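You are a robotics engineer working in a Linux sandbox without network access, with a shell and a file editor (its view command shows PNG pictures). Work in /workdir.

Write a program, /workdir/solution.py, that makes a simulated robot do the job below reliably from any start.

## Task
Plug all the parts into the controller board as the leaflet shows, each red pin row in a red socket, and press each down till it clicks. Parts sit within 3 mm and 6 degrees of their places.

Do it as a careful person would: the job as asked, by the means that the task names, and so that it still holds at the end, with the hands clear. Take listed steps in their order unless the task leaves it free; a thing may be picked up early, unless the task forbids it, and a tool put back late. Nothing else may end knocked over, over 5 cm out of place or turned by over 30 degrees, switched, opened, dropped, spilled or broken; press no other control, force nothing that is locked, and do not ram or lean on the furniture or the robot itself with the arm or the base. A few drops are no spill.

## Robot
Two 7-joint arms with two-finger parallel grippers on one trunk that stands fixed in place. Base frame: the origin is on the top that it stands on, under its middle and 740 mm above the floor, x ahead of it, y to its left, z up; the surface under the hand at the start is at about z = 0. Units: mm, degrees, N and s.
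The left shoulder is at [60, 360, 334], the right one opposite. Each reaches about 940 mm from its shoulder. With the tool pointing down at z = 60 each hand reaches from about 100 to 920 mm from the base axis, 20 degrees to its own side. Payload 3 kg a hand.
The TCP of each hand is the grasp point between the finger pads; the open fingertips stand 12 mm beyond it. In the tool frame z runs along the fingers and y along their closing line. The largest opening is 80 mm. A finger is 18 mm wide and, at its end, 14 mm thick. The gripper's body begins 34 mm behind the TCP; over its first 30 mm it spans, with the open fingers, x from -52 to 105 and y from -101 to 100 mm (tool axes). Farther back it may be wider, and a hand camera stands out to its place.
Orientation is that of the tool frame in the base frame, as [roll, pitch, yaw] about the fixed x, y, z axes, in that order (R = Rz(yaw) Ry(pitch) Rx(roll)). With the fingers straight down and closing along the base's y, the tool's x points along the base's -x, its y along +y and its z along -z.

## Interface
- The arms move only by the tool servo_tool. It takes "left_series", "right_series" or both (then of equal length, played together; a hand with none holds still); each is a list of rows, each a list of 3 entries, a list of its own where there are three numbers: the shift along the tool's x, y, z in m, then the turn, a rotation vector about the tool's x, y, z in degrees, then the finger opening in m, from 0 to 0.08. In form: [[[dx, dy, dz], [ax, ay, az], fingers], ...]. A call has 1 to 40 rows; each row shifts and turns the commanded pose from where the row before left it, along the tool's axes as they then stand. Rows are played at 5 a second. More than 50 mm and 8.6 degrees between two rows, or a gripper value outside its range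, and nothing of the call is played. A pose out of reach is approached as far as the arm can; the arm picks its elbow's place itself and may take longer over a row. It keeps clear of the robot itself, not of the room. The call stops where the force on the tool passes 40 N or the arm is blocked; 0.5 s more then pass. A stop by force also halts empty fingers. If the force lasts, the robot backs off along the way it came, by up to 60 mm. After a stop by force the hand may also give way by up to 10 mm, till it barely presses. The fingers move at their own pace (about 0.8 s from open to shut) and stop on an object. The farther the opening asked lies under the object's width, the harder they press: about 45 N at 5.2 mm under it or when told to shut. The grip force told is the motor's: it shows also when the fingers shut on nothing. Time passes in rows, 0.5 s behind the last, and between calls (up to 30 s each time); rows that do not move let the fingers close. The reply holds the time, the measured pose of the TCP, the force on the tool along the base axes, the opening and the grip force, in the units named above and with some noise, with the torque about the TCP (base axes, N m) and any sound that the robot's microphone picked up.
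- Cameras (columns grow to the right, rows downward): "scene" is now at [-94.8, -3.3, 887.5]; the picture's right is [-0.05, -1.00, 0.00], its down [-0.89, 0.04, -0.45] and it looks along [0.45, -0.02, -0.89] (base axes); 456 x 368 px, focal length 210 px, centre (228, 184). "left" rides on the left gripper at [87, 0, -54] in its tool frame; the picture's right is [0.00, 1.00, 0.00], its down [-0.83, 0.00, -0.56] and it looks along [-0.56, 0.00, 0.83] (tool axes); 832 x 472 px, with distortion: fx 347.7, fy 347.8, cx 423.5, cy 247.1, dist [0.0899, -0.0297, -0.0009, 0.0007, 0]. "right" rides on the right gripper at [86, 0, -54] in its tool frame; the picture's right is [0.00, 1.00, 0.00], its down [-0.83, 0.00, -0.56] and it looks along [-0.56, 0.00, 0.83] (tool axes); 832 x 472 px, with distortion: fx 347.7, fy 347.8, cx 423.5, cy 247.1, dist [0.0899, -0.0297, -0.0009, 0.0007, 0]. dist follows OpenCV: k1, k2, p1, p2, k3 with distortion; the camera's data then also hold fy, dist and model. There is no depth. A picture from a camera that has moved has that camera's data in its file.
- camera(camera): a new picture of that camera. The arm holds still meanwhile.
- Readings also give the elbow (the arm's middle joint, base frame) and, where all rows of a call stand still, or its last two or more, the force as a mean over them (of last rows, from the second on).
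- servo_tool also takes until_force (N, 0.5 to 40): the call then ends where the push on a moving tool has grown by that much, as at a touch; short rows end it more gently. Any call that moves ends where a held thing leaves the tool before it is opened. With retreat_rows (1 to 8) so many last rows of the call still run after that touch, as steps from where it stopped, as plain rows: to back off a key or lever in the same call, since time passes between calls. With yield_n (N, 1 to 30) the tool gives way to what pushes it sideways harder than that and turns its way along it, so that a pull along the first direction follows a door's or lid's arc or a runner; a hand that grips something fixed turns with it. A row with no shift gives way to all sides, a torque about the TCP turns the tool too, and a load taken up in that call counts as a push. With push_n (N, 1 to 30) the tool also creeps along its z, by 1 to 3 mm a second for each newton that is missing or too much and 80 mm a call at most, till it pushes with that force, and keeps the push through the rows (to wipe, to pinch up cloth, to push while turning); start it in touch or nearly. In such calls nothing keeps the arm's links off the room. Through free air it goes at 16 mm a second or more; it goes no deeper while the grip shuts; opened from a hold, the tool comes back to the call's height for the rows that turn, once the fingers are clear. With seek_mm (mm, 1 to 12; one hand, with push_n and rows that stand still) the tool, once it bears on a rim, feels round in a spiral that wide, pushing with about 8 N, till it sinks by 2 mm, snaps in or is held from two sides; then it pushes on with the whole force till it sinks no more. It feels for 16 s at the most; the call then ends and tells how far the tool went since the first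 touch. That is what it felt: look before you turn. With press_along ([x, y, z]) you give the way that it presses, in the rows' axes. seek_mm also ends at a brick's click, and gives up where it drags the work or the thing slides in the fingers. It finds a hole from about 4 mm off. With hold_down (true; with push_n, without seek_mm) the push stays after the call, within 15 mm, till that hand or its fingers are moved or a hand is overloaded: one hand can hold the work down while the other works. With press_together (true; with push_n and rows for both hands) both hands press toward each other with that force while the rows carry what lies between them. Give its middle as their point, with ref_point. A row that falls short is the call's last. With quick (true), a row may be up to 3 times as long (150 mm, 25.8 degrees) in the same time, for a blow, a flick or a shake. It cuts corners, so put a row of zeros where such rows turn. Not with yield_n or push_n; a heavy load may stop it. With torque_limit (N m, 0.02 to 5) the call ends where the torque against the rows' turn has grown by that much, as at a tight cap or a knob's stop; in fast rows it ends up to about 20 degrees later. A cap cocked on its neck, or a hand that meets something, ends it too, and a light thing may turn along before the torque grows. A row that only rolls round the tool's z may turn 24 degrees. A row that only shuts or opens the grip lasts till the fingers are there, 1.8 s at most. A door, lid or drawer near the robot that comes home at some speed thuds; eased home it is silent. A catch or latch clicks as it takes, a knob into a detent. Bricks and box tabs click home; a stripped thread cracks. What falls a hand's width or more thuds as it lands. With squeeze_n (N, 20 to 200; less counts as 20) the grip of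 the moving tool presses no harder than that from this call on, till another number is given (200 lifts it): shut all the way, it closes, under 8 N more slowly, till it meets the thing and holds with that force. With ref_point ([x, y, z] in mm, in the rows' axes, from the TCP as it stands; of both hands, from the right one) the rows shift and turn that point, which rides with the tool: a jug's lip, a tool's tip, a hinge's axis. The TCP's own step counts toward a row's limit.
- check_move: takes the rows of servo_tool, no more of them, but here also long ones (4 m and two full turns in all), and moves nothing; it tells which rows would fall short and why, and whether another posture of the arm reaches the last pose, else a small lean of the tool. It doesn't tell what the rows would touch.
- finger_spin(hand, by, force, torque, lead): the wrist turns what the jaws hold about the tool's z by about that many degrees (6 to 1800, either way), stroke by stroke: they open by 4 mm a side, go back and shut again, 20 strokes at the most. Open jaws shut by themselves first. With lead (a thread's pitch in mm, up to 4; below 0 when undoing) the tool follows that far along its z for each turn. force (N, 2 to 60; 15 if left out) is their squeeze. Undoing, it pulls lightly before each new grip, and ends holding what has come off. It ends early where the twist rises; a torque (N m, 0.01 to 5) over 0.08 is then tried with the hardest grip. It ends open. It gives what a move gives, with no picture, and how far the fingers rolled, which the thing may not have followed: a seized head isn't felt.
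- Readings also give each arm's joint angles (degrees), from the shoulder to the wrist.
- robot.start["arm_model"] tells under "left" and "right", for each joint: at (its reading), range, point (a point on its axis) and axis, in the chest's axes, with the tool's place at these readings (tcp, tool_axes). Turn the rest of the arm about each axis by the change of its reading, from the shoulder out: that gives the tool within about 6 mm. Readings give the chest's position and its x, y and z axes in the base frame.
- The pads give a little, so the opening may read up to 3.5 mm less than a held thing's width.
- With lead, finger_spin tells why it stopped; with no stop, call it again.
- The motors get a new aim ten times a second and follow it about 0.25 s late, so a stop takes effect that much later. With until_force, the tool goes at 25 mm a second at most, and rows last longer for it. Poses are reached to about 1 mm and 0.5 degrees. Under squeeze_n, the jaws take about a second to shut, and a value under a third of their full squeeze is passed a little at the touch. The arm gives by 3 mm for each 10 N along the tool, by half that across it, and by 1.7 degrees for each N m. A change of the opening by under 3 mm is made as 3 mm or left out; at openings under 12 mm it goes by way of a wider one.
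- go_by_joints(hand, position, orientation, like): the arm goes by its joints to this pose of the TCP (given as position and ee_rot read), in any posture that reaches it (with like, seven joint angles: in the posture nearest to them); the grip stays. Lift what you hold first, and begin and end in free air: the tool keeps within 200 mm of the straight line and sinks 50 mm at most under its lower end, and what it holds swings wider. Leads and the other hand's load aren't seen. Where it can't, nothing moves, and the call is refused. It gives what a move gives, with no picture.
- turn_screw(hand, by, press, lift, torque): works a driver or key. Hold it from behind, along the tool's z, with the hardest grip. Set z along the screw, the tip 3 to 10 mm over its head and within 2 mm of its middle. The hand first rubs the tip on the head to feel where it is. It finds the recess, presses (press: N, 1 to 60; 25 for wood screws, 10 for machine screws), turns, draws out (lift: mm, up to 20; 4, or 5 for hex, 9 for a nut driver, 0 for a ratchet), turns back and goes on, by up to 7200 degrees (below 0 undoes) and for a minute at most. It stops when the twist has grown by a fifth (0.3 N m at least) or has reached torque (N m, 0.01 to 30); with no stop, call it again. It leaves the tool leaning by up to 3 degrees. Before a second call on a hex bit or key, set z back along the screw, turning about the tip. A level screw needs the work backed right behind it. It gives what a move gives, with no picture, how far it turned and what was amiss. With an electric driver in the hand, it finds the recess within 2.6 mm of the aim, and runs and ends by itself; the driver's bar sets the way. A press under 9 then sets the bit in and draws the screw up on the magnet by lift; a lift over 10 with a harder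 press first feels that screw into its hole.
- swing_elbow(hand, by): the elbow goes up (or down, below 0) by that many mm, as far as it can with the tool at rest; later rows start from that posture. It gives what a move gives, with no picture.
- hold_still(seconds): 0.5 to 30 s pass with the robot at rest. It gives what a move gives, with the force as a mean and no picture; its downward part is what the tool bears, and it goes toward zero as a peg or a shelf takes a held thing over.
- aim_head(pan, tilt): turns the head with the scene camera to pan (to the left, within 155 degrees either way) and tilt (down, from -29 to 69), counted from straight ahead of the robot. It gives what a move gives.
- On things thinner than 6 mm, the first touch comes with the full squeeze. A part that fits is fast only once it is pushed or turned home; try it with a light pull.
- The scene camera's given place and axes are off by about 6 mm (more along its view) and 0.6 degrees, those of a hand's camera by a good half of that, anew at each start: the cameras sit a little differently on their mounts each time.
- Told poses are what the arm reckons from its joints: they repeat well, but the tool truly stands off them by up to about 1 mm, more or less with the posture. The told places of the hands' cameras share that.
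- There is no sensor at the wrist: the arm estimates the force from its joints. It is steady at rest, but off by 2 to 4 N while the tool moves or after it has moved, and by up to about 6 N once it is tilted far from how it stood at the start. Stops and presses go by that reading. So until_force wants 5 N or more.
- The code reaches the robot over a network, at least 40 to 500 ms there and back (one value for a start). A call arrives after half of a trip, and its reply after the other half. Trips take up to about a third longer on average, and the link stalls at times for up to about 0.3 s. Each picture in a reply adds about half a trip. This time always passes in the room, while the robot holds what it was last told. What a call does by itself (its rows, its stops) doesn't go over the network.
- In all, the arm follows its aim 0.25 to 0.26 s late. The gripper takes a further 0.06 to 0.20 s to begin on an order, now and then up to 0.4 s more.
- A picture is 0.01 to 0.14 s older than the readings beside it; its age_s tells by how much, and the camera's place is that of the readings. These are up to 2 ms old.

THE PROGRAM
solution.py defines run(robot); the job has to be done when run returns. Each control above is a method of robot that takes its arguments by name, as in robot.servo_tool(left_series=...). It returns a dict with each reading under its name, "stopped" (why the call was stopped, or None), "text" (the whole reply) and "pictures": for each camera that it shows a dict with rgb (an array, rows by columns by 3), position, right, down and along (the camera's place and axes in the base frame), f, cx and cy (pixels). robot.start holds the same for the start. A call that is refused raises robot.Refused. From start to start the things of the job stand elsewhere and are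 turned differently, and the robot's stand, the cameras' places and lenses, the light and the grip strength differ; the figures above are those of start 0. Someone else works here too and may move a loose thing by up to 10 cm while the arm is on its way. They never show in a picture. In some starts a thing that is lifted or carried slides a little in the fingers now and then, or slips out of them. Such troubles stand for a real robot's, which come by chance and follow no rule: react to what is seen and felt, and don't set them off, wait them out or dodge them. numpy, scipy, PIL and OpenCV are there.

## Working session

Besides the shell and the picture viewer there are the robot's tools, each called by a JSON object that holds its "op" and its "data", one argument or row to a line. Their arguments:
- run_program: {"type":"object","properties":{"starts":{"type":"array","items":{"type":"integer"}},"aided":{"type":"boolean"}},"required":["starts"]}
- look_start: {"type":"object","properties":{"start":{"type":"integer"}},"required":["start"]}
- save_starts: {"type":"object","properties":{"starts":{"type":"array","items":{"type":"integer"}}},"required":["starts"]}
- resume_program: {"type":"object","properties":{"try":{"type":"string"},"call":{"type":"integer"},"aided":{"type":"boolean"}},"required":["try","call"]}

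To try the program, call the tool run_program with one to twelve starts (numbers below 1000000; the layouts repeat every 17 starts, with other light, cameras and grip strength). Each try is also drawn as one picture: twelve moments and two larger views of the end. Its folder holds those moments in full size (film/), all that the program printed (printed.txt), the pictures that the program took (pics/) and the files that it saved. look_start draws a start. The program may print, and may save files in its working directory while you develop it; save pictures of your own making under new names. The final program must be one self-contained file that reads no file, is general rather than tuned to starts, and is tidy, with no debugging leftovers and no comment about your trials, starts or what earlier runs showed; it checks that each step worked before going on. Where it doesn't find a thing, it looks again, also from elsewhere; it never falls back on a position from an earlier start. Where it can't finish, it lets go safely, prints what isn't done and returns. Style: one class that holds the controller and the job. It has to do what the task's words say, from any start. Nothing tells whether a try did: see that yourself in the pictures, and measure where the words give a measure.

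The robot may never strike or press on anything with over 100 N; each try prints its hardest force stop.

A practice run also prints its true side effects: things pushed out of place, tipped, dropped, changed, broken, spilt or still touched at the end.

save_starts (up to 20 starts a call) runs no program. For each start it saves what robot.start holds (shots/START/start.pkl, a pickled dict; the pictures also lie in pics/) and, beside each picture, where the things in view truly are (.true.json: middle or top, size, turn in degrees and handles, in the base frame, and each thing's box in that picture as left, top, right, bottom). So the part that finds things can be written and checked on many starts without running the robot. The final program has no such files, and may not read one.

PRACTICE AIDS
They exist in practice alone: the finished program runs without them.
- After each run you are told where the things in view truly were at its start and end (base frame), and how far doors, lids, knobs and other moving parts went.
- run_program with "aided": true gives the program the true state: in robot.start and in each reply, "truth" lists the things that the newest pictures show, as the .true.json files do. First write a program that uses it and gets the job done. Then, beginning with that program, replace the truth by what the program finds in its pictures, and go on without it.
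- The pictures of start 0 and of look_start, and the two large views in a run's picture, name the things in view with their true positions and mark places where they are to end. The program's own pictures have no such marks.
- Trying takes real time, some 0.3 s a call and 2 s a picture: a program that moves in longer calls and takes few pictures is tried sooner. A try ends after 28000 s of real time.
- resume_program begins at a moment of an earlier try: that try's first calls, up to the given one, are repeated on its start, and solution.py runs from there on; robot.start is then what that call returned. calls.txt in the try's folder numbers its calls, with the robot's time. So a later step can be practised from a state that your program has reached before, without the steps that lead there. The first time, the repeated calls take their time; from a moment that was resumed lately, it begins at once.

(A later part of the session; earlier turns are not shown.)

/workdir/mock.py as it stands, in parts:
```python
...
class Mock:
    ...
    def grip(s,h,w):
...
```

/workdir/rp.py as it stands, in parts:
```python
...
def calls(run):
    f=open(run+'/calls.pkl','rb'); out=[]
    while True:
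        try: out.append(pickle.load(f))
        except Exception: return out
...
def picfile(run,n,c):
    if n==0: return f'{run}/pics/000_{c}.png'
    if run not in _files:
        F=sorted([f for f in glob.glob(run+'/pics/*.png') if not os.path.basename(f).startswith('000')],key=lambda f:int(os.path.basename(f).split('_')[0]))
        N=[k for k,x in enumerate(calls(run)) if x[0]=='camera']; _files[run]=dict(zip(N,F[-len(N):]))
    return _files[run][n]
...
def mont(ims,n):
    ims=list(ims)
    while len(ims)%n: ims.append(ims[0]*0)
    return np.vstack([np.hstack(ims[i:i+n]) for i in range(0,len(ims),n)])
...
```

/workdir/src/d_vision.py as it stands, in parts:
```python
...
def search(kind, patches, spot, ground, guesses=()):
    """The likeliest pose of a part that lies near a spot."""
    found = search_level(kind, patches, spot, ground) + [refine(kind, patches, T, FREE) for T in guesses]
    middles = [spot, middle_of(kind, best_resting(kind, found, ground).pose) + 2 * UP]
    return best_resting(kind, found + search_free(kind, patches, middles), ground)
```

```bash
cd /workdir
cp -r src src17; for s in 41 42 44 46 49 51 52; do echo == $s; grep -E "FIT|fit SETBACK|empty_hands SETBACK|review|left the tool|REFUSED| False" runs/017_start$s/dbg.txt | sed -E 's/ +/ /g' | awk '/FIT/{printf "%s%s F%s", (n++?" |":""), "", $4; next} {$2=""; printf " {%s}", substr($0,1,58)}' | fold -w 220; echo; done
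```

```text
== 41
 F0 {97  fit SETBACK it does not click home} | F0 {126  fit SETBACK the other hand cannot take it over} | F0 {154  fit SETBACK the other hand cannot take it over} | F0 {249  fit SETBACK something is in the way over its s
ocket} | F1 | F2 | F3 | F4 | F5 {553  fit SETBACK it does not click home} | F5 | F6 | F7 | F8 {718  fit SETBACK it has to be laid down where the fingers } | F8 {784  fit SETBACK it cannot be made out in the fingers} | F8
 | F9 {883  fit SETBACK the other hand cannot take it over} | F9 {943  fit SETBACK it cannot be made out in the fingers} | F9 {990  REFUSED go_by_joints it found no way there; nothing m} {1019  fit SETBACK it cannot be m
ade out in the fingers} {1034  find_kit [view view] -> False (2.3)} {1040  find_kit [view view view view] -> False (3.9)} {1046  find_kit [view view view view view view] -> False (5} | F9 {1059  inspect red fuse <[369.0,
 -160.3, 44.6] z[0.17, -0.0} {1071  inspect red fuse <[372.6, -132.5, 38.1] z[-0.01, -0.} {1083  inspect red fuse <[372.5, -143.1, 21.8] z[-0.01, 0.6} {1095  inspect red fuse <[500.0, -5.4, 2.2] z[-0.99, -0.1, } {1095  f
it SETBACK it is nowhere to be seen}
== 42
 F0 | F1 {121  fit SETBACK it has to be laid down where the fingers } | F1 {149  REFUSED go_by_joints it found no way there; nothing m} | F2 | F3 {256  REFUSED go_by_joints it found no way there; nothing m} | F4 | F5 {40
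0  fit SETBACK it sticks fast} | F5 {434  ! servo_tool the held thing left the tool; the comman} {434  fit SETBACK it slips out of the fingers} | F5 | F6 {506  fit SETBACK it has been moved} | F6 | F7 | F8 {662  fit SETB
ACK it cannot be made out in the fingers} | F8 {715  fit SETBACK it cannot be made out in the fingers} | F8 | F9 {807  fit SETBACK it has to be laid down where the fingers } | F9 | F10 | F11 | F12 | F13 {1086  review -> 
None (14.1)}
== 44
 F0 | F1 | F2 {166  travel right [-12.0, -45.0, 0.0, 125.0, 0.0, 85.0, 90} | F3 | F4 {357  travel left [17.5, -27.0, 76.3, 170.9, 147.2, 2.1, -9} {358  REFUSED go_by_joints it found no way there; nothing m} {362  REFUSED
 go_by_joints it found no way there; nothing m} {364  REFUSED go_by_joints it found no way there; nothing m} {367  REFUSED go_by_joints it found no way there; nothing m} {370  REFUSED go_by_joints it found no way there; 
nothing m} {371  REFUSED go_by_joints it found no way there; nothing m} {372  travel left [-77.3, 35.3, 71.7, 166.6, -142.2, -6.3, } | F5 | F6 | F7 | F8 | F9 {627  REFUSED go_by_joints it found no way there; nothing m} |
 F10 | F11 {757  fit SETBACK it has to be laid down where the fingers } | F11 | F12 | F13 {887  fit SETBACK it has been moved} | F13 {901  fit SETBACK it has been moved} | F13 {969  review -> None (14.3)}
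== 46
 F0 {82  REFUSED go_by_joints it found no way there; nothing mo} | F1 | F2 | F3 | F4 | F5 {335  fit SETBACK the fingers do not get hold of it} | F5 {350  inspect processor <[154.7, 282.2, 9.1] z[0.97, -0.26,} {362  inspe
ct processor <[229.9, 337.2, 7.7] z[0.0, 0.0, -1} {416  inspect processor <[225.4, 217.1, 7.6] z[0.0, -0.0, -} {416  fit SETBACK it is nowhere to be seen} | F5 {430  inspect processor <[213.0, -121.3, 36.2] z[0.46, -0.6}
 {486  inspect processor <[226.7, -176.5, 7.8] z[-0.0, -0.0,} {526  fit SETBACK it is nowhere to be seen} | F5 {580  inspect processor <[225.3, 231.6, 7.5] z[0.0, -0.0, -} {592  inspect processor <[135.0, 271.5, 9.2] z[0
.74, -0.67,} {605  inspect processor <[264.9, 336.2, 7.5] z[0.0, 0.0, -1} {645  fit SETBACK it is nowhere to be seen} | F6 | F7 | F8 {764  fit SETBACK it cannot be made out in the fingers} | F8 | F9 {877  REFUSED go_by_j
oints it found no way there; nothing m} | F10 | F11 | F12
== 49
 F0 | F1 | F2 | F3 {240  inspect stepper driver <[401.5, 337.6, 16.1] z[-0.0, } {330  fit SETBACK it has been moved} | F3 {342  inspect stepper driver <[447.5, 384.0, 8.7] z[0.5, -0} | F4 | F5 | F6 | F7 | F8 {663  fit SE
TBACK it has to be laid down where the fingers } | F8 {703  ! servo_tool the held thing left the tool; the comman} {703  fit SETBACK it slips out of the fingers} | F8 {734  fit SETBACK the other hand cannot take it over}
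 | F8 | F9 | F10 | F11 {1000  ! servo_tool the held thing left the tool; the comma} {1000  fit SETBACK it slips out of the fingers}
== 51
 F0 | F1 | F2 {236  fit SETBACK it does not click home} | F2 {258  fit SETBACK the other hand cannot take it over} | F2 | F3 | F4 {422  ! go_by_joints the held thing left the tool; the comm} {422  fit SETBACK it slips ou
t of the fingers} | F4
== 52
 F0 | F1 {122  REFUSED go_by_joints it found no way there; nothing m} | F2 | F3 | F4 {296  REFUSED go_by_joints it found no way there; nothing m} {299  ! go_by_joints the held thing left the tool; the comm} {299  fit SET
BACK it slips out of the fingers} | F4 {357  travel right [11.7, 41.4, -7.4, 99.2, 43.6, 74.7, 80.} {368  inspect card reader <[575.0, -160.4, 11.7] z[-0.02, -} {415  travel right [-15.5, 40.6, 21.7, 106.1, 29.5, 62.1, -
} {423  travel right [8.4, 46.6, -2.5, 89.1, 35.0, 80.2, 80.0} {433  inspect card reader <[586.4, -159.8, 11.7] z[0.06, -0} {433  fit SETBACK it is nowhere to be seen} | F4 {438  travel right [10.7, 50.9, -10.5, 89.3, 45
.7, 94.2, 50} {453  inspect card reader <[538.4, -162.4, 11.7] z[-0.2, -0} {573  fit SETBACK it is nowhere to be seen} | F4 {773  fit SETBACK it is nowhere to be seen} | F5 | F6 | F7 | F8 {957  fit SETBACK the fingers do
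 not get hold of it} | F8 {1008  fit SETBACK it cannot be made out in the fingers}
```

```bash
cd /workdir && cat lg.sh; ./lg.sh runs/017_start41 943 1030 | cut -c1-175
```

```text
#!/bin/bash
# lg.sh RUN a b
awk -v a=$2 -v b=$3 '$1>=a && $1<=b' runs/$1/dbg.txt | sed 's/the force on the tool changed by as much as was asked; the c/F/; s/  */ /g; s/stepper driver/drv/; s/servo_tool/st/' | cut -c1-170awk: fatal: cannot open file `runs/runs/017_start41/dbg.txt' for reading: No such file or directory
```

```bash
cd /workdir && ./lg.sh 017_start41 943 1030
```

```text
 943 1786.5 measure 1 d [1.7, -0.1, -2.8] 2.5 deg e2.4 sh0.56 m-1.3 sp0.1 seen0.51 lead0
 943 1786.5 examine SETBACK it cannot be made out in the fingers
 943 1786.5 line_up SETBACK it cannot be made out in the fingers
 943 1786.5 plug_in SETBACK it cannot be made out in the fingers
 943 1786.5 fit SETBACK it cannot be made out in the fingers
 948 1798.1 ! st F 
 950 1801.8 put_down right -> None (0.7)
 950 1801.8 empty_hands -> None (0.7)
 950 1801.8 FIT 9 red fuse
 956 1809.3 inspect red fuse <[374.0, -186.2, 21.7] z[0.0, -1.0, 0.06] y-95> lead0 True (2)
 956 1809.3 choose_grip red fuse left [y18/29 a93 tip[1, 0, -2] sk0 c1.7] (11)
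 962 1832.9 measure 1 d [-0.8, -1.0, 0.2] 0.9 deg e24.8 sh0.77 m2.5 sp0.0 seen1.03 lead0
 966 1839.9 reach 0.53 dz 0.0
 967 1841.1 grasp left w 17.5 24.0 F [1.3, -0.6, 1.9] short [0.2, 0.3, 0.8]
 971 1846.0 measure 1 d [0.0, 0.0, 0.1] 0.4 deg e27.2 sh0.73 m1.2 sp0.0 seen1.06 lead0
 971 1846.0 choose_meeting left [x4/15 a6 tip[0, 3, 10] sk0 c1.0] (4)
 978 1859.2 measure 2 d [0.5, -1.2, -0.2] 3.1 deg e14.6 sh0.50 m0.1 sp0.0 seen1.01 lead0
 978 1859.2 measure 1 d [0.3, -0.0, 0.1] 0.0 deg e12.5 sh0.53 m0.4 sp0.1 seen0.86 lead0
 981 1865.0 reach dz 0.0
 982 1866.2 grasp right w 4.5 24.7 F [2.1, 3.2, 1.1] short [0.0, -0.0, -0.2]
 988 1872.7 measure 2 d [-0.6, 0.7, -0.5] 5.8 deg e16.3 sh0.53 m0.2 sp0.0 seen0.81 lead0
 988 1872.7 hand_over left [red fuse 22 5] -> right (5.1)
 990 1876.8 REFUSED go_by_joints it found no way there; nothing moved
 996 1885.3 measure 1 d [0.2, 0.0, 0.1] 0.2 deg e15.5 sh0.61 m-0.4 sp0.0 seen0.80 lead0
 996 1885.3 board <[334.0, 40.5, 0.7] z[0.0, -0.0, 1.0] y-90> -89.82
 999 1890.9 measure 1 d [-0.1, -0.0, -0.1] 0.3 deg e5.8 sh0.50 m-1.5 sp0.0 seen0.81 lead0
 999 1890.9 board <[334.1, 40.4, 0.7] z[-0.0, -0.0, 1.0] y-90> -89.82
1001 1896.5 ! st F 
1007 1903.4 press 15 from [-0.1, 0.1, 6.4] to [-1.4, -0.5, 5.3] F [1.1, 2.6, 1.8]
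1008 1920.6 seek 1.5 from [-1.4, -0.5, 5.3] to [-1.4, -1.0, 1.5] F [-3.6, 0.4, 7.5]
1017 1931.0 press 35 from [-1.4, -1.0, 1.5] to [-2.1, -1.8, -3.2] F [-3.1, -1.0, 0.8]
1017 1931.0 push_in from [-0.1, 0.2, 8.7] to [-2.1, -1.8, -3.2] F [-3.1, -1.0, 0.8]
1019 1931.9 measure 1 d [-1.6, -0.2, -1.3] 9.9 deg e2.2 sh0.38 m-1.4 sp0.0 seen0.93 lead0
1019 1931.9 examine SETBACK it cannot be made out in the fingers
1019 1931.9 line_up SETBACK it cannot be made out in the fingers
1019 1931.9 plug_in SETBACK it cannot be made out in the fingers
1019 1931.9 fit SETBACK it cannot be made out in the fingers
1023 1941.3 ! st F 
1024 1942.5 ! st F 
1026 1946.5 put_down right -> None (0.8)
1026 1946.5 empty_hands -> None (0.8)
```

View /workdir/runs/017_start41/film.png

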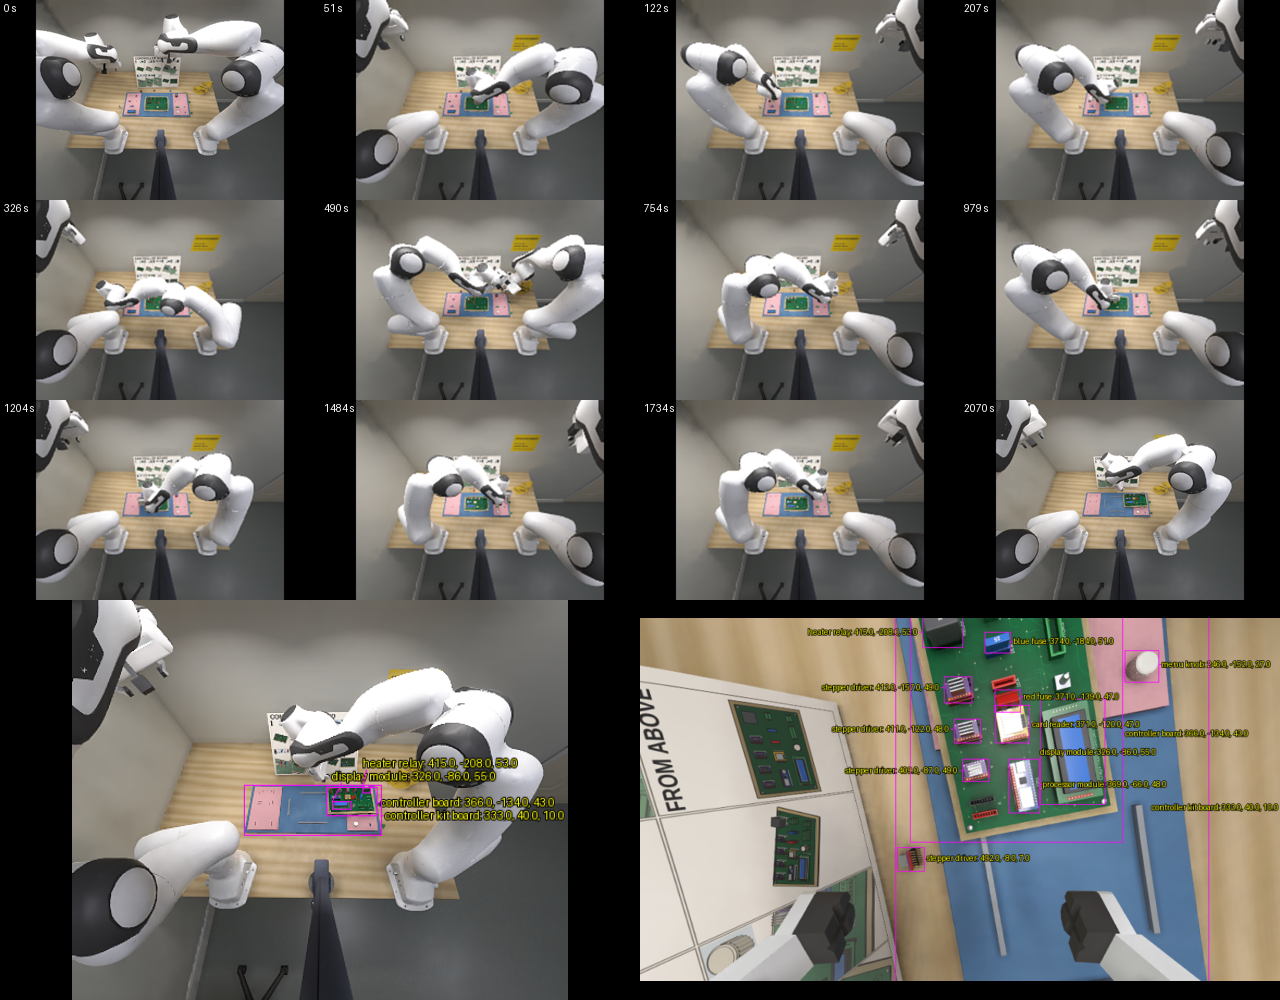

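```bash
cd /workdir && cat vp.py; cat t24.py; python3 t24.py 017_start41 996 1026 | cut -c1-200
```

```text
from rp import *
run='runs/'+sys.argv[1]; C=calls(run); ims=[]
for n in map(int,sys.argv[2:]):
    while C[n][0]!='camera': n+=1
    im=cv2.imread(picfile(run,n,C[n][1]['camera']))[::-1,::-1].copy(); im=((im/255.)**.75*255).astype(np.uint8); cv2.putText(im,str(n),(5,20),0,.7,(0,255,255),2); ims.append(im[:,66:-66])
cv2.imwrite('/tmp/a.png',mont(ims,min(2,len(ims))))
from rp import *
run='runs/'+sys.argv[1]; C=calls(run)
for n in range(int(sys.argv[2]),int(sys.argv[3])+1):
    nm,k,r=C[n]
    if nm=='camera': print(n,'cam',k['camera']); continue
    if isinstance(r,str): print(n,nm,r); continue
    h=k.get('hand') or ('left' if 'left_series' in k else 'right'); rows=k.get(h+'_series')
    o={a:b for a,b in k.items() if 'series' not in a and a not in('hand','position','orientation','like','press_along')}
    t=r['text']
    print(n,'%.1f'%r['time'],nm[:2],h[0],len(rows) if rows else '',np.round(np.sum([x[0] for x in rows],0)*1000,1).tolist() if rows else '',o or '',r[h+'_position'],np.round(r[h+'_ee_rot']).astype(int).tolist(),'F',r[h+'_force'],'w',r[h+'_width'],str(r['stopped'] or '')[:60],t[t.find('heard'):][:20] if 'heard' in t else '')
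996 cam right
997 1889.9 se r 7 [6.0, -0.1, 33.1] {'until_force': 9} [338.6, 19.1, 67.0] [-179, 10, -175] F [0.0, 2.6, -1.0] w 4.5  
998 1890.9 se r 1 [0, 0, 0]  [338.4, 18.9, 66.6] [-179, 10, -175] F [-0.2, 2.8, -1.3] w 4.5  
999 cam right
1000 1894.8 se r 1 [0.3, -0.1, 2.9] {'until_force': 9} [339.3, 19.0, 64.0] [-179, 10, -175] F [0.9, 2.9, -1.0] w 4.5  
1001 1896.5 se r 7 [1.6, 0.1, 9.4] {'until_force': 6} [339.2, 19.0, 61.7] [-179, 10, -175] F [0.6, 2.8, 1.5] w 4.5 stopped in row 5 (right hand): the force on the tool changed 
1002 1897.7 se r 2 [0.5, 0.0, 2.9]  [339.2, 19.2, 61.3] [-179, 10, -175] F [-0.4, 1.5, 7.6] w 4.5  
1003 1898.9 se r 2 [0.3, 0.0, 1.8]  [339.0, 19.7, 60.9] [-179, 10, -175] F [-0.7, 1.1, 10.5] w 4.5  
1004 1900.1 se r 2 [0.2, 0.0, 1.1]  [338.9, 19.8, 60.7] [-179, 10, -175] F [-1.2, 1.9, 12.8] w 4.5  
1005 1901.2 se r 2 [0.1, 0.0, 0.5]  [338.7, 20.2, 60.5] [-179, 10, -175] F [-1.7, 1.6, 14.9] w 4.5  
1006 1902.4 se r 2 [0.0, 0.0, 0.1]  [338.6, 20.3, 60.5] [-180, 10, -175] F [-1.5, 1.9, 14.7] w 4.5  
1007 1903.4 se r 1 [-0.4, 1.3, -5.3]  [338.6, 20.3, 60.6] [-179, 10, -175] F [1.1, 2.6, 1.8] w 4.5  
1008 1920.6 se r 8 [0, 0, 0] {'push_n': 16, 'seek_mm': 1.5} [338.0, 20.3, 56.8] [-179, 10, -176] F [-3.6, 0.4, 7.5] w 4.5  
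1009 1921.8 se r 2 [0.5, 0.0, 3.0]  [338.1, 21.3, 56.7] [-179, 10, -176] F [-4.4, 0.0, 13.4] w 4.5  
1010 1922.9 se r 2 [0.5, 0.0, 3.0]  [337.8, 22.0, 56.2] [-180, 10, -176] F [-4.7, 1.3, 17.8] w 4.5  
1011 1924.1 se r 2 [0.5, 0.0, 3.0]  [337.7, 23.0, 55.3] [-180, 10, -176] F [-6.5, 1.0, 22.5] w 4.9  
1012 1925.3 se r 2 [0.5, 0.0, 2.8]  [337.2, 23.2, 53.9] [-180, 10, -176] F [-7.9, -0.4, 26.7] w 5.2  
1013 1926.5 se r 2 [0.3, 0.0, 1.8]  [337.3, 22.2, 52.8] [-180, 11, -176] F [-7.5, -3.7, 28.7] w 5.2  
1014 1927.6 se r 2 [0.2, 0.0, 1.3]  [337.3, 22.3, 52.4] [-180, 10, -176] F [-8.0, -4.4, 33.2] w 5.2  
1015 1928.8 se r 2 [0.0, 0.0, 0.1]  [337.4, 22.3, 52.3] [-180, 10, -176] F [-8.0, -4.7, 32.7] w 5.2  
1016 1930.0 se r 2 [0.0, 0.0, 0.2]  [337.4, 22.3, 52.1] [-180, 10, -177] F [-7.9, -4.6, 32.3] w 5.2  
1017 1931.0 se r 1 [-1.9, 1.9, -12.8]  [337.2, 20.9, 52.1] [-180, 10, -177] F [-3.1, -1.0, 0.8] w 4.9  
1018 1931.9 se r 1 [0, 0, 0]  [337.2, 20.9, 52.1] [-180, 10, -177] F [-3.2, -1.4, 1.4] w 4.9  
1019 cam right
1020 1934.4 se r 4 [0, 0, 0]  [337.2, 20.9, 52.2] [-180, 10, -177] F [-3.3, -1.3, 1.2] w 4.9  
1021 1936.4 go r    [337.9, 20.5, 111.9] [-180, 10, -177] F [0.2, 2.0, -6.2] w 4.5  
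1022 1938.8 go r    [372.6, -160.4, 99.0] [180, 0, 180] F [0.9, 3.5, 0.8] w 4.5  
1023 1941.3 se r 9 [0.0, -0.0, 44.0] {'until_force': 9} [372.9, -160.2, 66.9] [180, 0, 180] F [1.4, 1.6, 1.2] w 4.5 stopped in row 8 (right hand): the force on the tool changed 
1024 1942.5 se r 34 [0.1, -0.4, 66.9] {'until_force': 6} [372.9, -160.2, 66.9] [180, 0, 180] F [0.9, 0.8, 0.1] w 4.5 stopped in row 2 (right hand): the force on the tool changed 
1025 1943.7 se r 1 [0, 0, 0]  [372.9, -160.0, 66.8] [-180, 0, 180] F [0.6, 1.0, 0.0] w 14.3  
1026 1946.5 se r 9 [0.0, 0.4, -44.9] {'until_force': 15} [372.6, -160.0, 112.0] [-179, 0, 180] F [1.1, 2.1, -0.9] w 14.7  
```

```bash
cd /workdir && cat > vz.py <<'E'
# zoomed crops round the TCP: vz.py RUN n...
from rp import *
run='runs/'+sys.argv[1]; C=calls(run); ims=[]
for n in map(int,sys.argv[2:]):
    while C[n][0]!='camera': n+=1
    im=cv2.imread(picfile(run,n,C[n][1]['camera']))[::-1,::-1].copy(); im=((im/255.)**.7*255).astype(np.uint8)
    im=cv2.resize(im[20:230,303:513],None,fx=2,fy=2,interpolation=cv2.INTER_CUBIC); cv2.putText(im,str(n),(5,20),0,.7,(0,255,255),2); ims.append(im)
cv2.imwrite('/tmp/a.png',mont(ims,min(3,len(ims))))
E
python3 vz.py 017_start41 996 999 1019 943 784 781
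```

```text
(no output)
```

View /tmp/a.png

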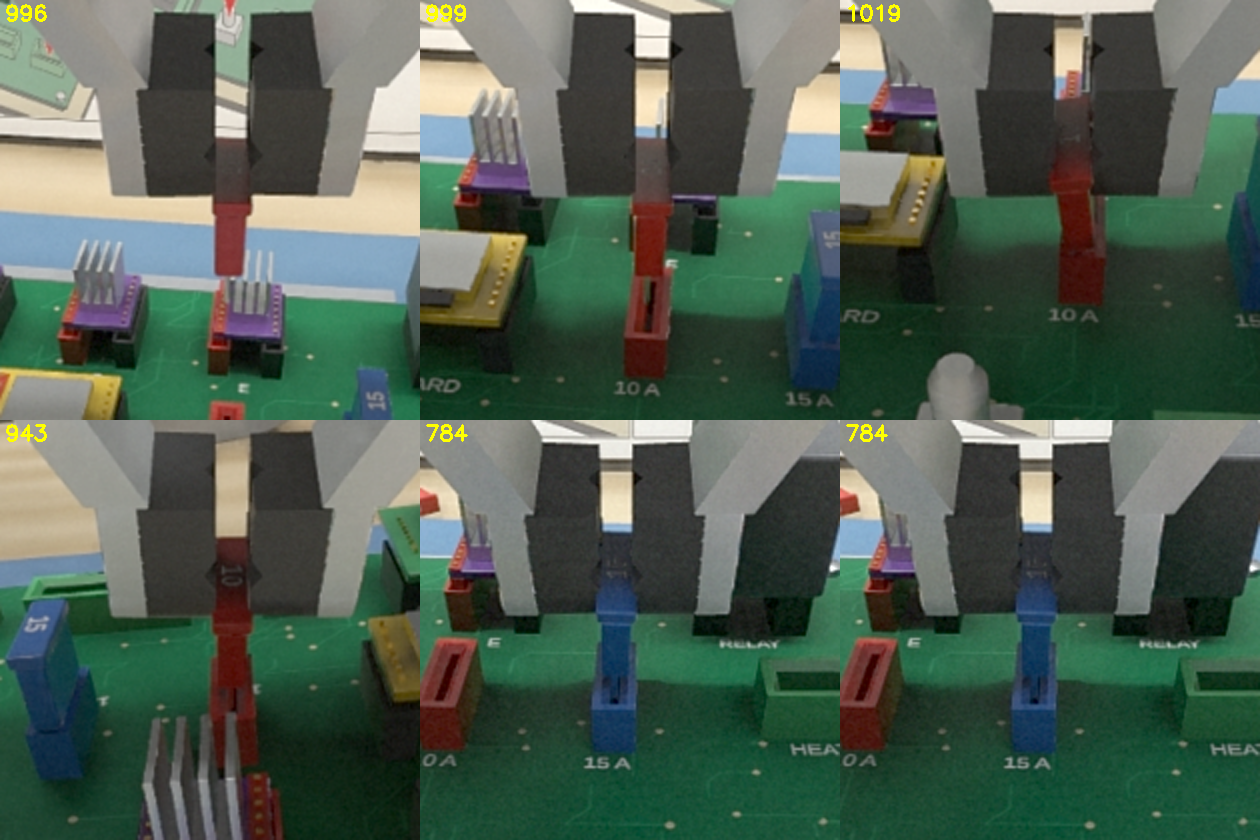

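```bash
cd /workdir && cat > st1.py <<'E'
import sys,glob,re
for run in sorted(glob.glob(f'runs/{sys.argv[1]}_*')):
    L=open(run+'/dbg.txt').read().split('\n'); kind=grip=''; ev=[]
    for l in L:
        w=l.split()
        if len(w)<3: continue
        if w[2]=='FIT': kind=' '.join(w[4:6])[:9]
        if w[2] in('choose_grip','choose_meeting'):
            m=re.search(r'\[([xyz]\d+)/\d+ (a\d+) (tip\[[^]]*\])',l); grip=' '.join(m.groups()).replace(', ',',') if m else grip
        if w[2] in('press','seek'):
            m=re.search(r'to \[([^]]*)\]',l); ev.append(w[2][0]+w[3]+('*' if 'click' in l else '')+'['+m.group(1).replace(' ','')+']')
        if w[2]=='push_in':
            m=re.search(r'to \[([^]]*)\]',l)
            print(kind.ljust(9),run[-2:],w[0].rjust(4),grip.ljust(24),' '.join(ev) or 'direct'+('*' if 'click' in l else '')+m.group(1)); ev=[]
        if w[2]=='press_home': print(kind.ljust(9),run[-2:],w[0].rjust(4),'HOME',' '.join(ev)); ev=[]
E
python3 st1.py 017 | sort -s -k1,1
```

```text
blue fuse 41  782 x4 a6 tip[0,3,9]         p15[0.8,0.4,6.9] s1.5[0.4,1.0,4.0] p35[0.9,0.5,3.6]
blue fuse 41  848 y18 a3 tip[-2,0,8]       p15[0.5,0.5,4.4] p35*[0.7,0.7,1.0]
blue fuse 42  780 x4 a0 tip[0,0,10]        p15[-0.7,-0.3,5.8] s1.5[-1.2,-0.3,2.0] p35*[-0.5,-0.4,-1.6]
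blue fuse 44  576 x4 a1 tip[0,0,6]         p15[0.6,0.7,3.5] p35*[0.6,0.8,-0.6]
blue fuse 46  832 y18 a4 tip[-2,0,9]       p15[0.3,0.7,3.7] p35*[0.0,0.1,-0.0]
blue fuse 49  834 y18 a1 tip[-3,0,8]       p15[0.4,0.3,4.5] p35*[0.6,0.1,-0.6]
card read 41  429 x26 a1 tip[0,2,2]        p15[0.2,0.1,5.1] s1.5*[-0.2,-0.3,-0.3]
card read 42  345 x26 a0 tip[0,1,2]        p15[-0.1,0.4,3.5] p35*[-0.2,0.4,-0.5]
card read 44  355 x26 a3 tip[0,9,2]        p15[-0.2,0.8,2.9] p35[-0.9,1.4,-0.7]
card read 44  388 HOME p35*[-0.3,-1.4,6.3]
card read 46  310 x26 a0 tip[0,0,2]        p15[-0.1,0.7,2.9] p35*[-0.1,1.1,0.1]
card read 49  476 x26 a0 tip[0,-1,2]       p15[-0.1,-0.0,3.0] p35*[0.0,0.2,-0.7]
display   41  653 x65 a5 tip[0,-2,9]       p15[-0.1,0.4,2.6] p35*[-0.1,0.0,-0.1]
display   42  546 y26 a2 tip[-2,0,9]       p15[-0.5,0.3,1.8] p35*[-0.6,0.1,-2.0]
display   44  492 x65 a7 tip[0,-2,9]       p15[-0.6,0.0,4.7] s1.5*[-0.4,0.5,-2.2]
display   46  694 x65 a5 tip[0,-2,9]       p15[-0.1,0.2,2.7] p35*[-0.3,0.9,0.1]
display   49  581 x65 a2 tip[0,1,9]        p15[-0.5,0.7,5.6] s1.5*[0.1,0.3,0.2]
display   52  878 x65 a4 tip[0,0,9]        p15[-0.3,0.6,2.7] p35*[-0.2,0.9,-0.7]
knob      42 1068 y19 a0 tip[0,0,6]        p15[0.0,0.4,0.9] p35*[-0.1,0.6,-0.8]
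knob      44  952 y19 a0 tip[0,0,5]        p15[-0.2,0.4,1.5] p35*[0.5,0.4,-0.4]
long term 42 1021 y13 a1 tip[0,0,6]        p15[0.6,0.3,4.5] p35*[0.8,0.3,0.2]
long term 44  867 y13 a0 tip[0,0,6]        p15[0.4,0.0,5.9] s1.5[0.7,0.1,3.7] p35*[-0.2,-0.6,1.7]
long term 46 1071 y13 a2 tip[0,0,6]        p15[0.6,0.4,5.9] s1.5*[-0.4,0.3,1.0]
processor 41  489 y18 a0 tip[-1,0,2]       p15[-1.2,-0.3,5.4] s1.5[-2.5,0.0,0.1] p35[-3.5,0.1,-0.4]
processor 41  511 HOME p35[-1.7,0.6,10.1]
processor 41  531 HOME p35[-1.5,0.5,10.1]
processor 41  547 HOME p35[-1.3,-0.1,10.1]
processor 41  593 y18 a0 tip[-1,0,2]       p15[-0.6,-0.2,3.9] p35*[-1.2,0.0,-0.9]
processor 42  488 y18 a1 tip[-1,0,1]       p15[-0.5,-0.3,3.5] p35*[-1.1,-0.5,-0.3]
processor 44  440 y18 a1 tip[0,0,1]        p15[-0.0,-0.1,4.2] s1.5*[1.0,-0.1,-0.7]
processor 49  529 y18 a1 tip[-1,0,1]       p15[-0.6,0.3,4.7] s1.5[-0.2,-1.4,2.0] p35*[-0.6,-1.3,-0.0]
processor 52  823 x44 a1 tip[0,-1,2]       p15[-0.4,-0.7,4.5] s1.5[-1.6,-0.1,1.2] p35*[-1.6,-0.1,-0.1]
red fuse  41  941 x4 a1 tip[0,0,9]         p15[0.2,0.0,-5.0] p35[-0.2,0.4,-5.1]
red fuse  41 1017 x4 a6 tip[0,3,10]        p15[-1.4,-0.5,5.3] s1.5[-1.4,-1.0,1.5] p35[-2.1,-1.8,-3.2]
red fuse  42  870 y18 a3 tip[-3,0,9]       p15[0.3,0.4,4.0] p35*[-0.2,0.6,0.1]
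red fuse  44  669 x4 a2 tip[0,-1,9]        p15[-1.0,0.6,4.3] p35*[-1.0,0.7,-1.0]
red fuse  46  914 x4 a1 tip[0,-1,9]        p15[0.1,-0.0,3.1] p35*[0.4,0.4,-0.3]
red fuse  49  878 x4 a0 tip[0,0,6]         p15[-0.3,0.9,5.1] s1.5*[-0.1,0.1,-0.8]
relay     41  693 x26 a1 tip[0,0,7]        p15[0.1,0.4,5.9] s1.5[0.2,0.5,2.5] p35*[0.3,0.6,0.5]
relay     42  592 y26 a0 tip[0,0,7]        p15[-0.3,0.5,5.4] s1.5[-0.4,0.4,2.8] p35*[-0.3,0.7,-0.1]
relay     44  533 y26 a0 tip[0,0,8]        p15[-0.4,0.2,3.4] p35*[-0.1,-0.5,0.1]
relay     46  734 x26 a1 tip[0,0,9]        p15[-0.3,0.5,6.1] s1.5[-0.2,0.5,3.4] p35*[-0.6,0.6,0.7]
relay     49  641 y26 a1 tip[1,0,18]       p15[0.0,0.4,3.8] p35*[-0.3,0.3,-0.5]
relay     52  920 x26 a0 tip[0,0,7]        p15[0.2,0.1,6.4] s1.5[0.1,0.1,3.5] p35*[0.3,0.2,0.6]
short ter 42  933 x15 a2 tip[0,1,10]       p15[-0.1,-0.1,4.6] p35*[-0.2,0.4,-0.4]
short ter 42  981 x15 a0 tip[0,0,6]        p15[0.4,-0.3,5.0] s1.5[0.4,-0.5,3.6] p35*[0.8,-0.5,0.7]
short ter 44  731 x15 a8 tip[0,1,9]        p15[-0.1,0.4,4.4] p35*[-0.5,1.1,-0.1]
short ter 44  821 x15 a7 tip[0,-1,10]      p15[-0.2,0.8,4.0] p35*[-0.4,1.8,-2.1]
short ter 46  993 x15 a0 tip[0,0,9]        p15[1.0,0.6,5.6] s1.5[0.8,0.4,3.8] p35*[1.2,0.6,0.4]
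short ter 46 1034 x15 a0 tip[0,0,6]        p15[0.3,0.4,4.5] p35*[0.0,0.1,0.3]
short ter 49  948 x15 a3 tip[0,2,10]       p15[-0.3,0.2,3.6] p35*[-0.0,0.2,1.2]
stepper d 41   85 y12 a1 tip[-2,0,9]       p15[0.5,-0.5,8.3] s1.5[1.7,0.1,2.2] p35[2.6,0.9,-0.9]
stepper d 41  293 x9 a1 tip[0,0,9]         p15[-0.3,0.7,5.0] s1.5[-0.5,0.5,1.9] p35*[-0.8,0.6,-0.2]
stepper d 41  352 x9 a0 tip[0,-1,11]       p15[-0.5,0.4,4.6] s1.5*[-0.1,0.5,-1.1]
stepper d 41  393 x9 a0 tip[0,0,9]         p15[0.1,0.7,5.0] s1.5[0.3,0.8,3.1] p35*[0.3,0.9,-0.8]
stepper d 42   97 x9 a1 tip[0,1,12]        p15[0.5,0.1,3.7] p35*[1.1,0.9,-0.3]
stepper d 42  184 x9 a0 tip[0,0,11]        p15[-0.5,0.9,5.2] s1.5[-0.5,1.0,2.1] p35*[-0.6,1.3,-0.1]
stepper d 42  231 x9 a1 tip[0,1,9]         p15[-0.6,0.2,3.3] p35*[-0.8,0.7,-0.5]
stepper d 42  293 x9 a1 tip[0,1,12]        p15[0.8,0.5,3.0] p35*[0.9,0.9,-0.9]
stepper d 44   94 y12 a2 tip[2,0,12]       p15[-0.9,0.4,4.3] s1.5*[-0.8,1.1,-2.5]
stepper d 44  157 x9 a2 tip[0,1,12]        p15[-0.4,0.9,5.0] s1.5[-0.3,0.6,2.0] p35*[-0.8,0.6,-1.3]
stepper d 44  221 x9 a0 tip[0,0,11]        p15[-0.4,0.1,2.7] p35*[-0.4,-0.2,-0.4]
stepper d 44  272 x9 a0 tip[0,-1,9]        p15[-0.3,0.5,2.6] p35*[-0.4,0.9,0.4]
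stepper d 46   99 x9 a0 tip[0,1,11]        p15[-0.4,0.7,5.5] s1.5*[0.7,-0.4,0.2]
stepper d 46  140 x9 a0 tip[0,-1,9]        p15[0.2,-0.2,4.3] s1.5*[0.2,-0.4,-0.6]
stepper d 46  194 x9 a1 tip[0,1,10]        p15[-0.4,0.7,4.0] p35*[-0.4,0.7,-0.1]
stepper d 46  257 x9 a3 tip[0,3,11]        p15[-0.0,0.4,3.4] p35*[-0.3,0.6,-0.7]
stepper d 49   99 x9 a3 tip[0,3,11]        p15[0.4,0.6,3.0] p35*[0.5,1.0,-0.4]
stepper d 49  165 x9 a1 tip[0,1,11]        p15[-0.2,0.6,3.2] p35*[-1.0,0.8,-0.3]
stepper d 49  224 x9 a0 tip[0,-1,12]       p15[0.6,0.5,4.1] s1.5*[-0.0,0.7,0.8]
stepper d 49  398 x9 a0 tip[0,1,11]        p15[-0.5,0.6,3.0] p35*[-0.5,0.6,-0.6]
stepper d 51   96 y12 a12 tip[1,0,13]      p15[0.1,-0.1,4.2] s1.5*[-0.6,-0.2,0.8]
stepper d 51  161 x9 a0 tip[0,0,11]        p15[-0.3,0.4,5.1] s1.5*[0.2,0.2,0.6]
stepper d 51  210 y12 a0 tip[-1,0,9]       p15[0.9,0.6,8.0] s1.5[1.4,1.0,1.7] p35[1.9,1.3,1.1]
stepper d 51  230 HOME p35[0.4,1.3,13.7]
stepper d 51  305 x9 a1 tip[0,1,10]        p15[-0.1,0.7,3.7] p35*[-0.4,0.5,-0.2]
stepper d 51  361 x9 a0 tip[0,2,12]        p15[-0.7,1.4,5.5] s1.5*[0.5,1.5,0.3]
stepper d 52   95 y12 a3 tip[2,0,10]       p15[-0.3,0.4,6.0] s1.5*[-0.5,0.1,1.9]
stepper d 52  159 x9 a1 tip[0,2,12]        p15[0.4,0.4,3.7] p35*[0.9,1.2,0.1]
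stepper d 52  204 y12 a27 tip[3,0,10]      p15[-0.3,0.5,2.4] p35*[-0.5,0.5,-0.5]
stepper d 52  250 x9 a1 tip[0,0,10]        p15[0.3,0.6,4.1] s1.5*[-0.1,0.7,-0.3]
```

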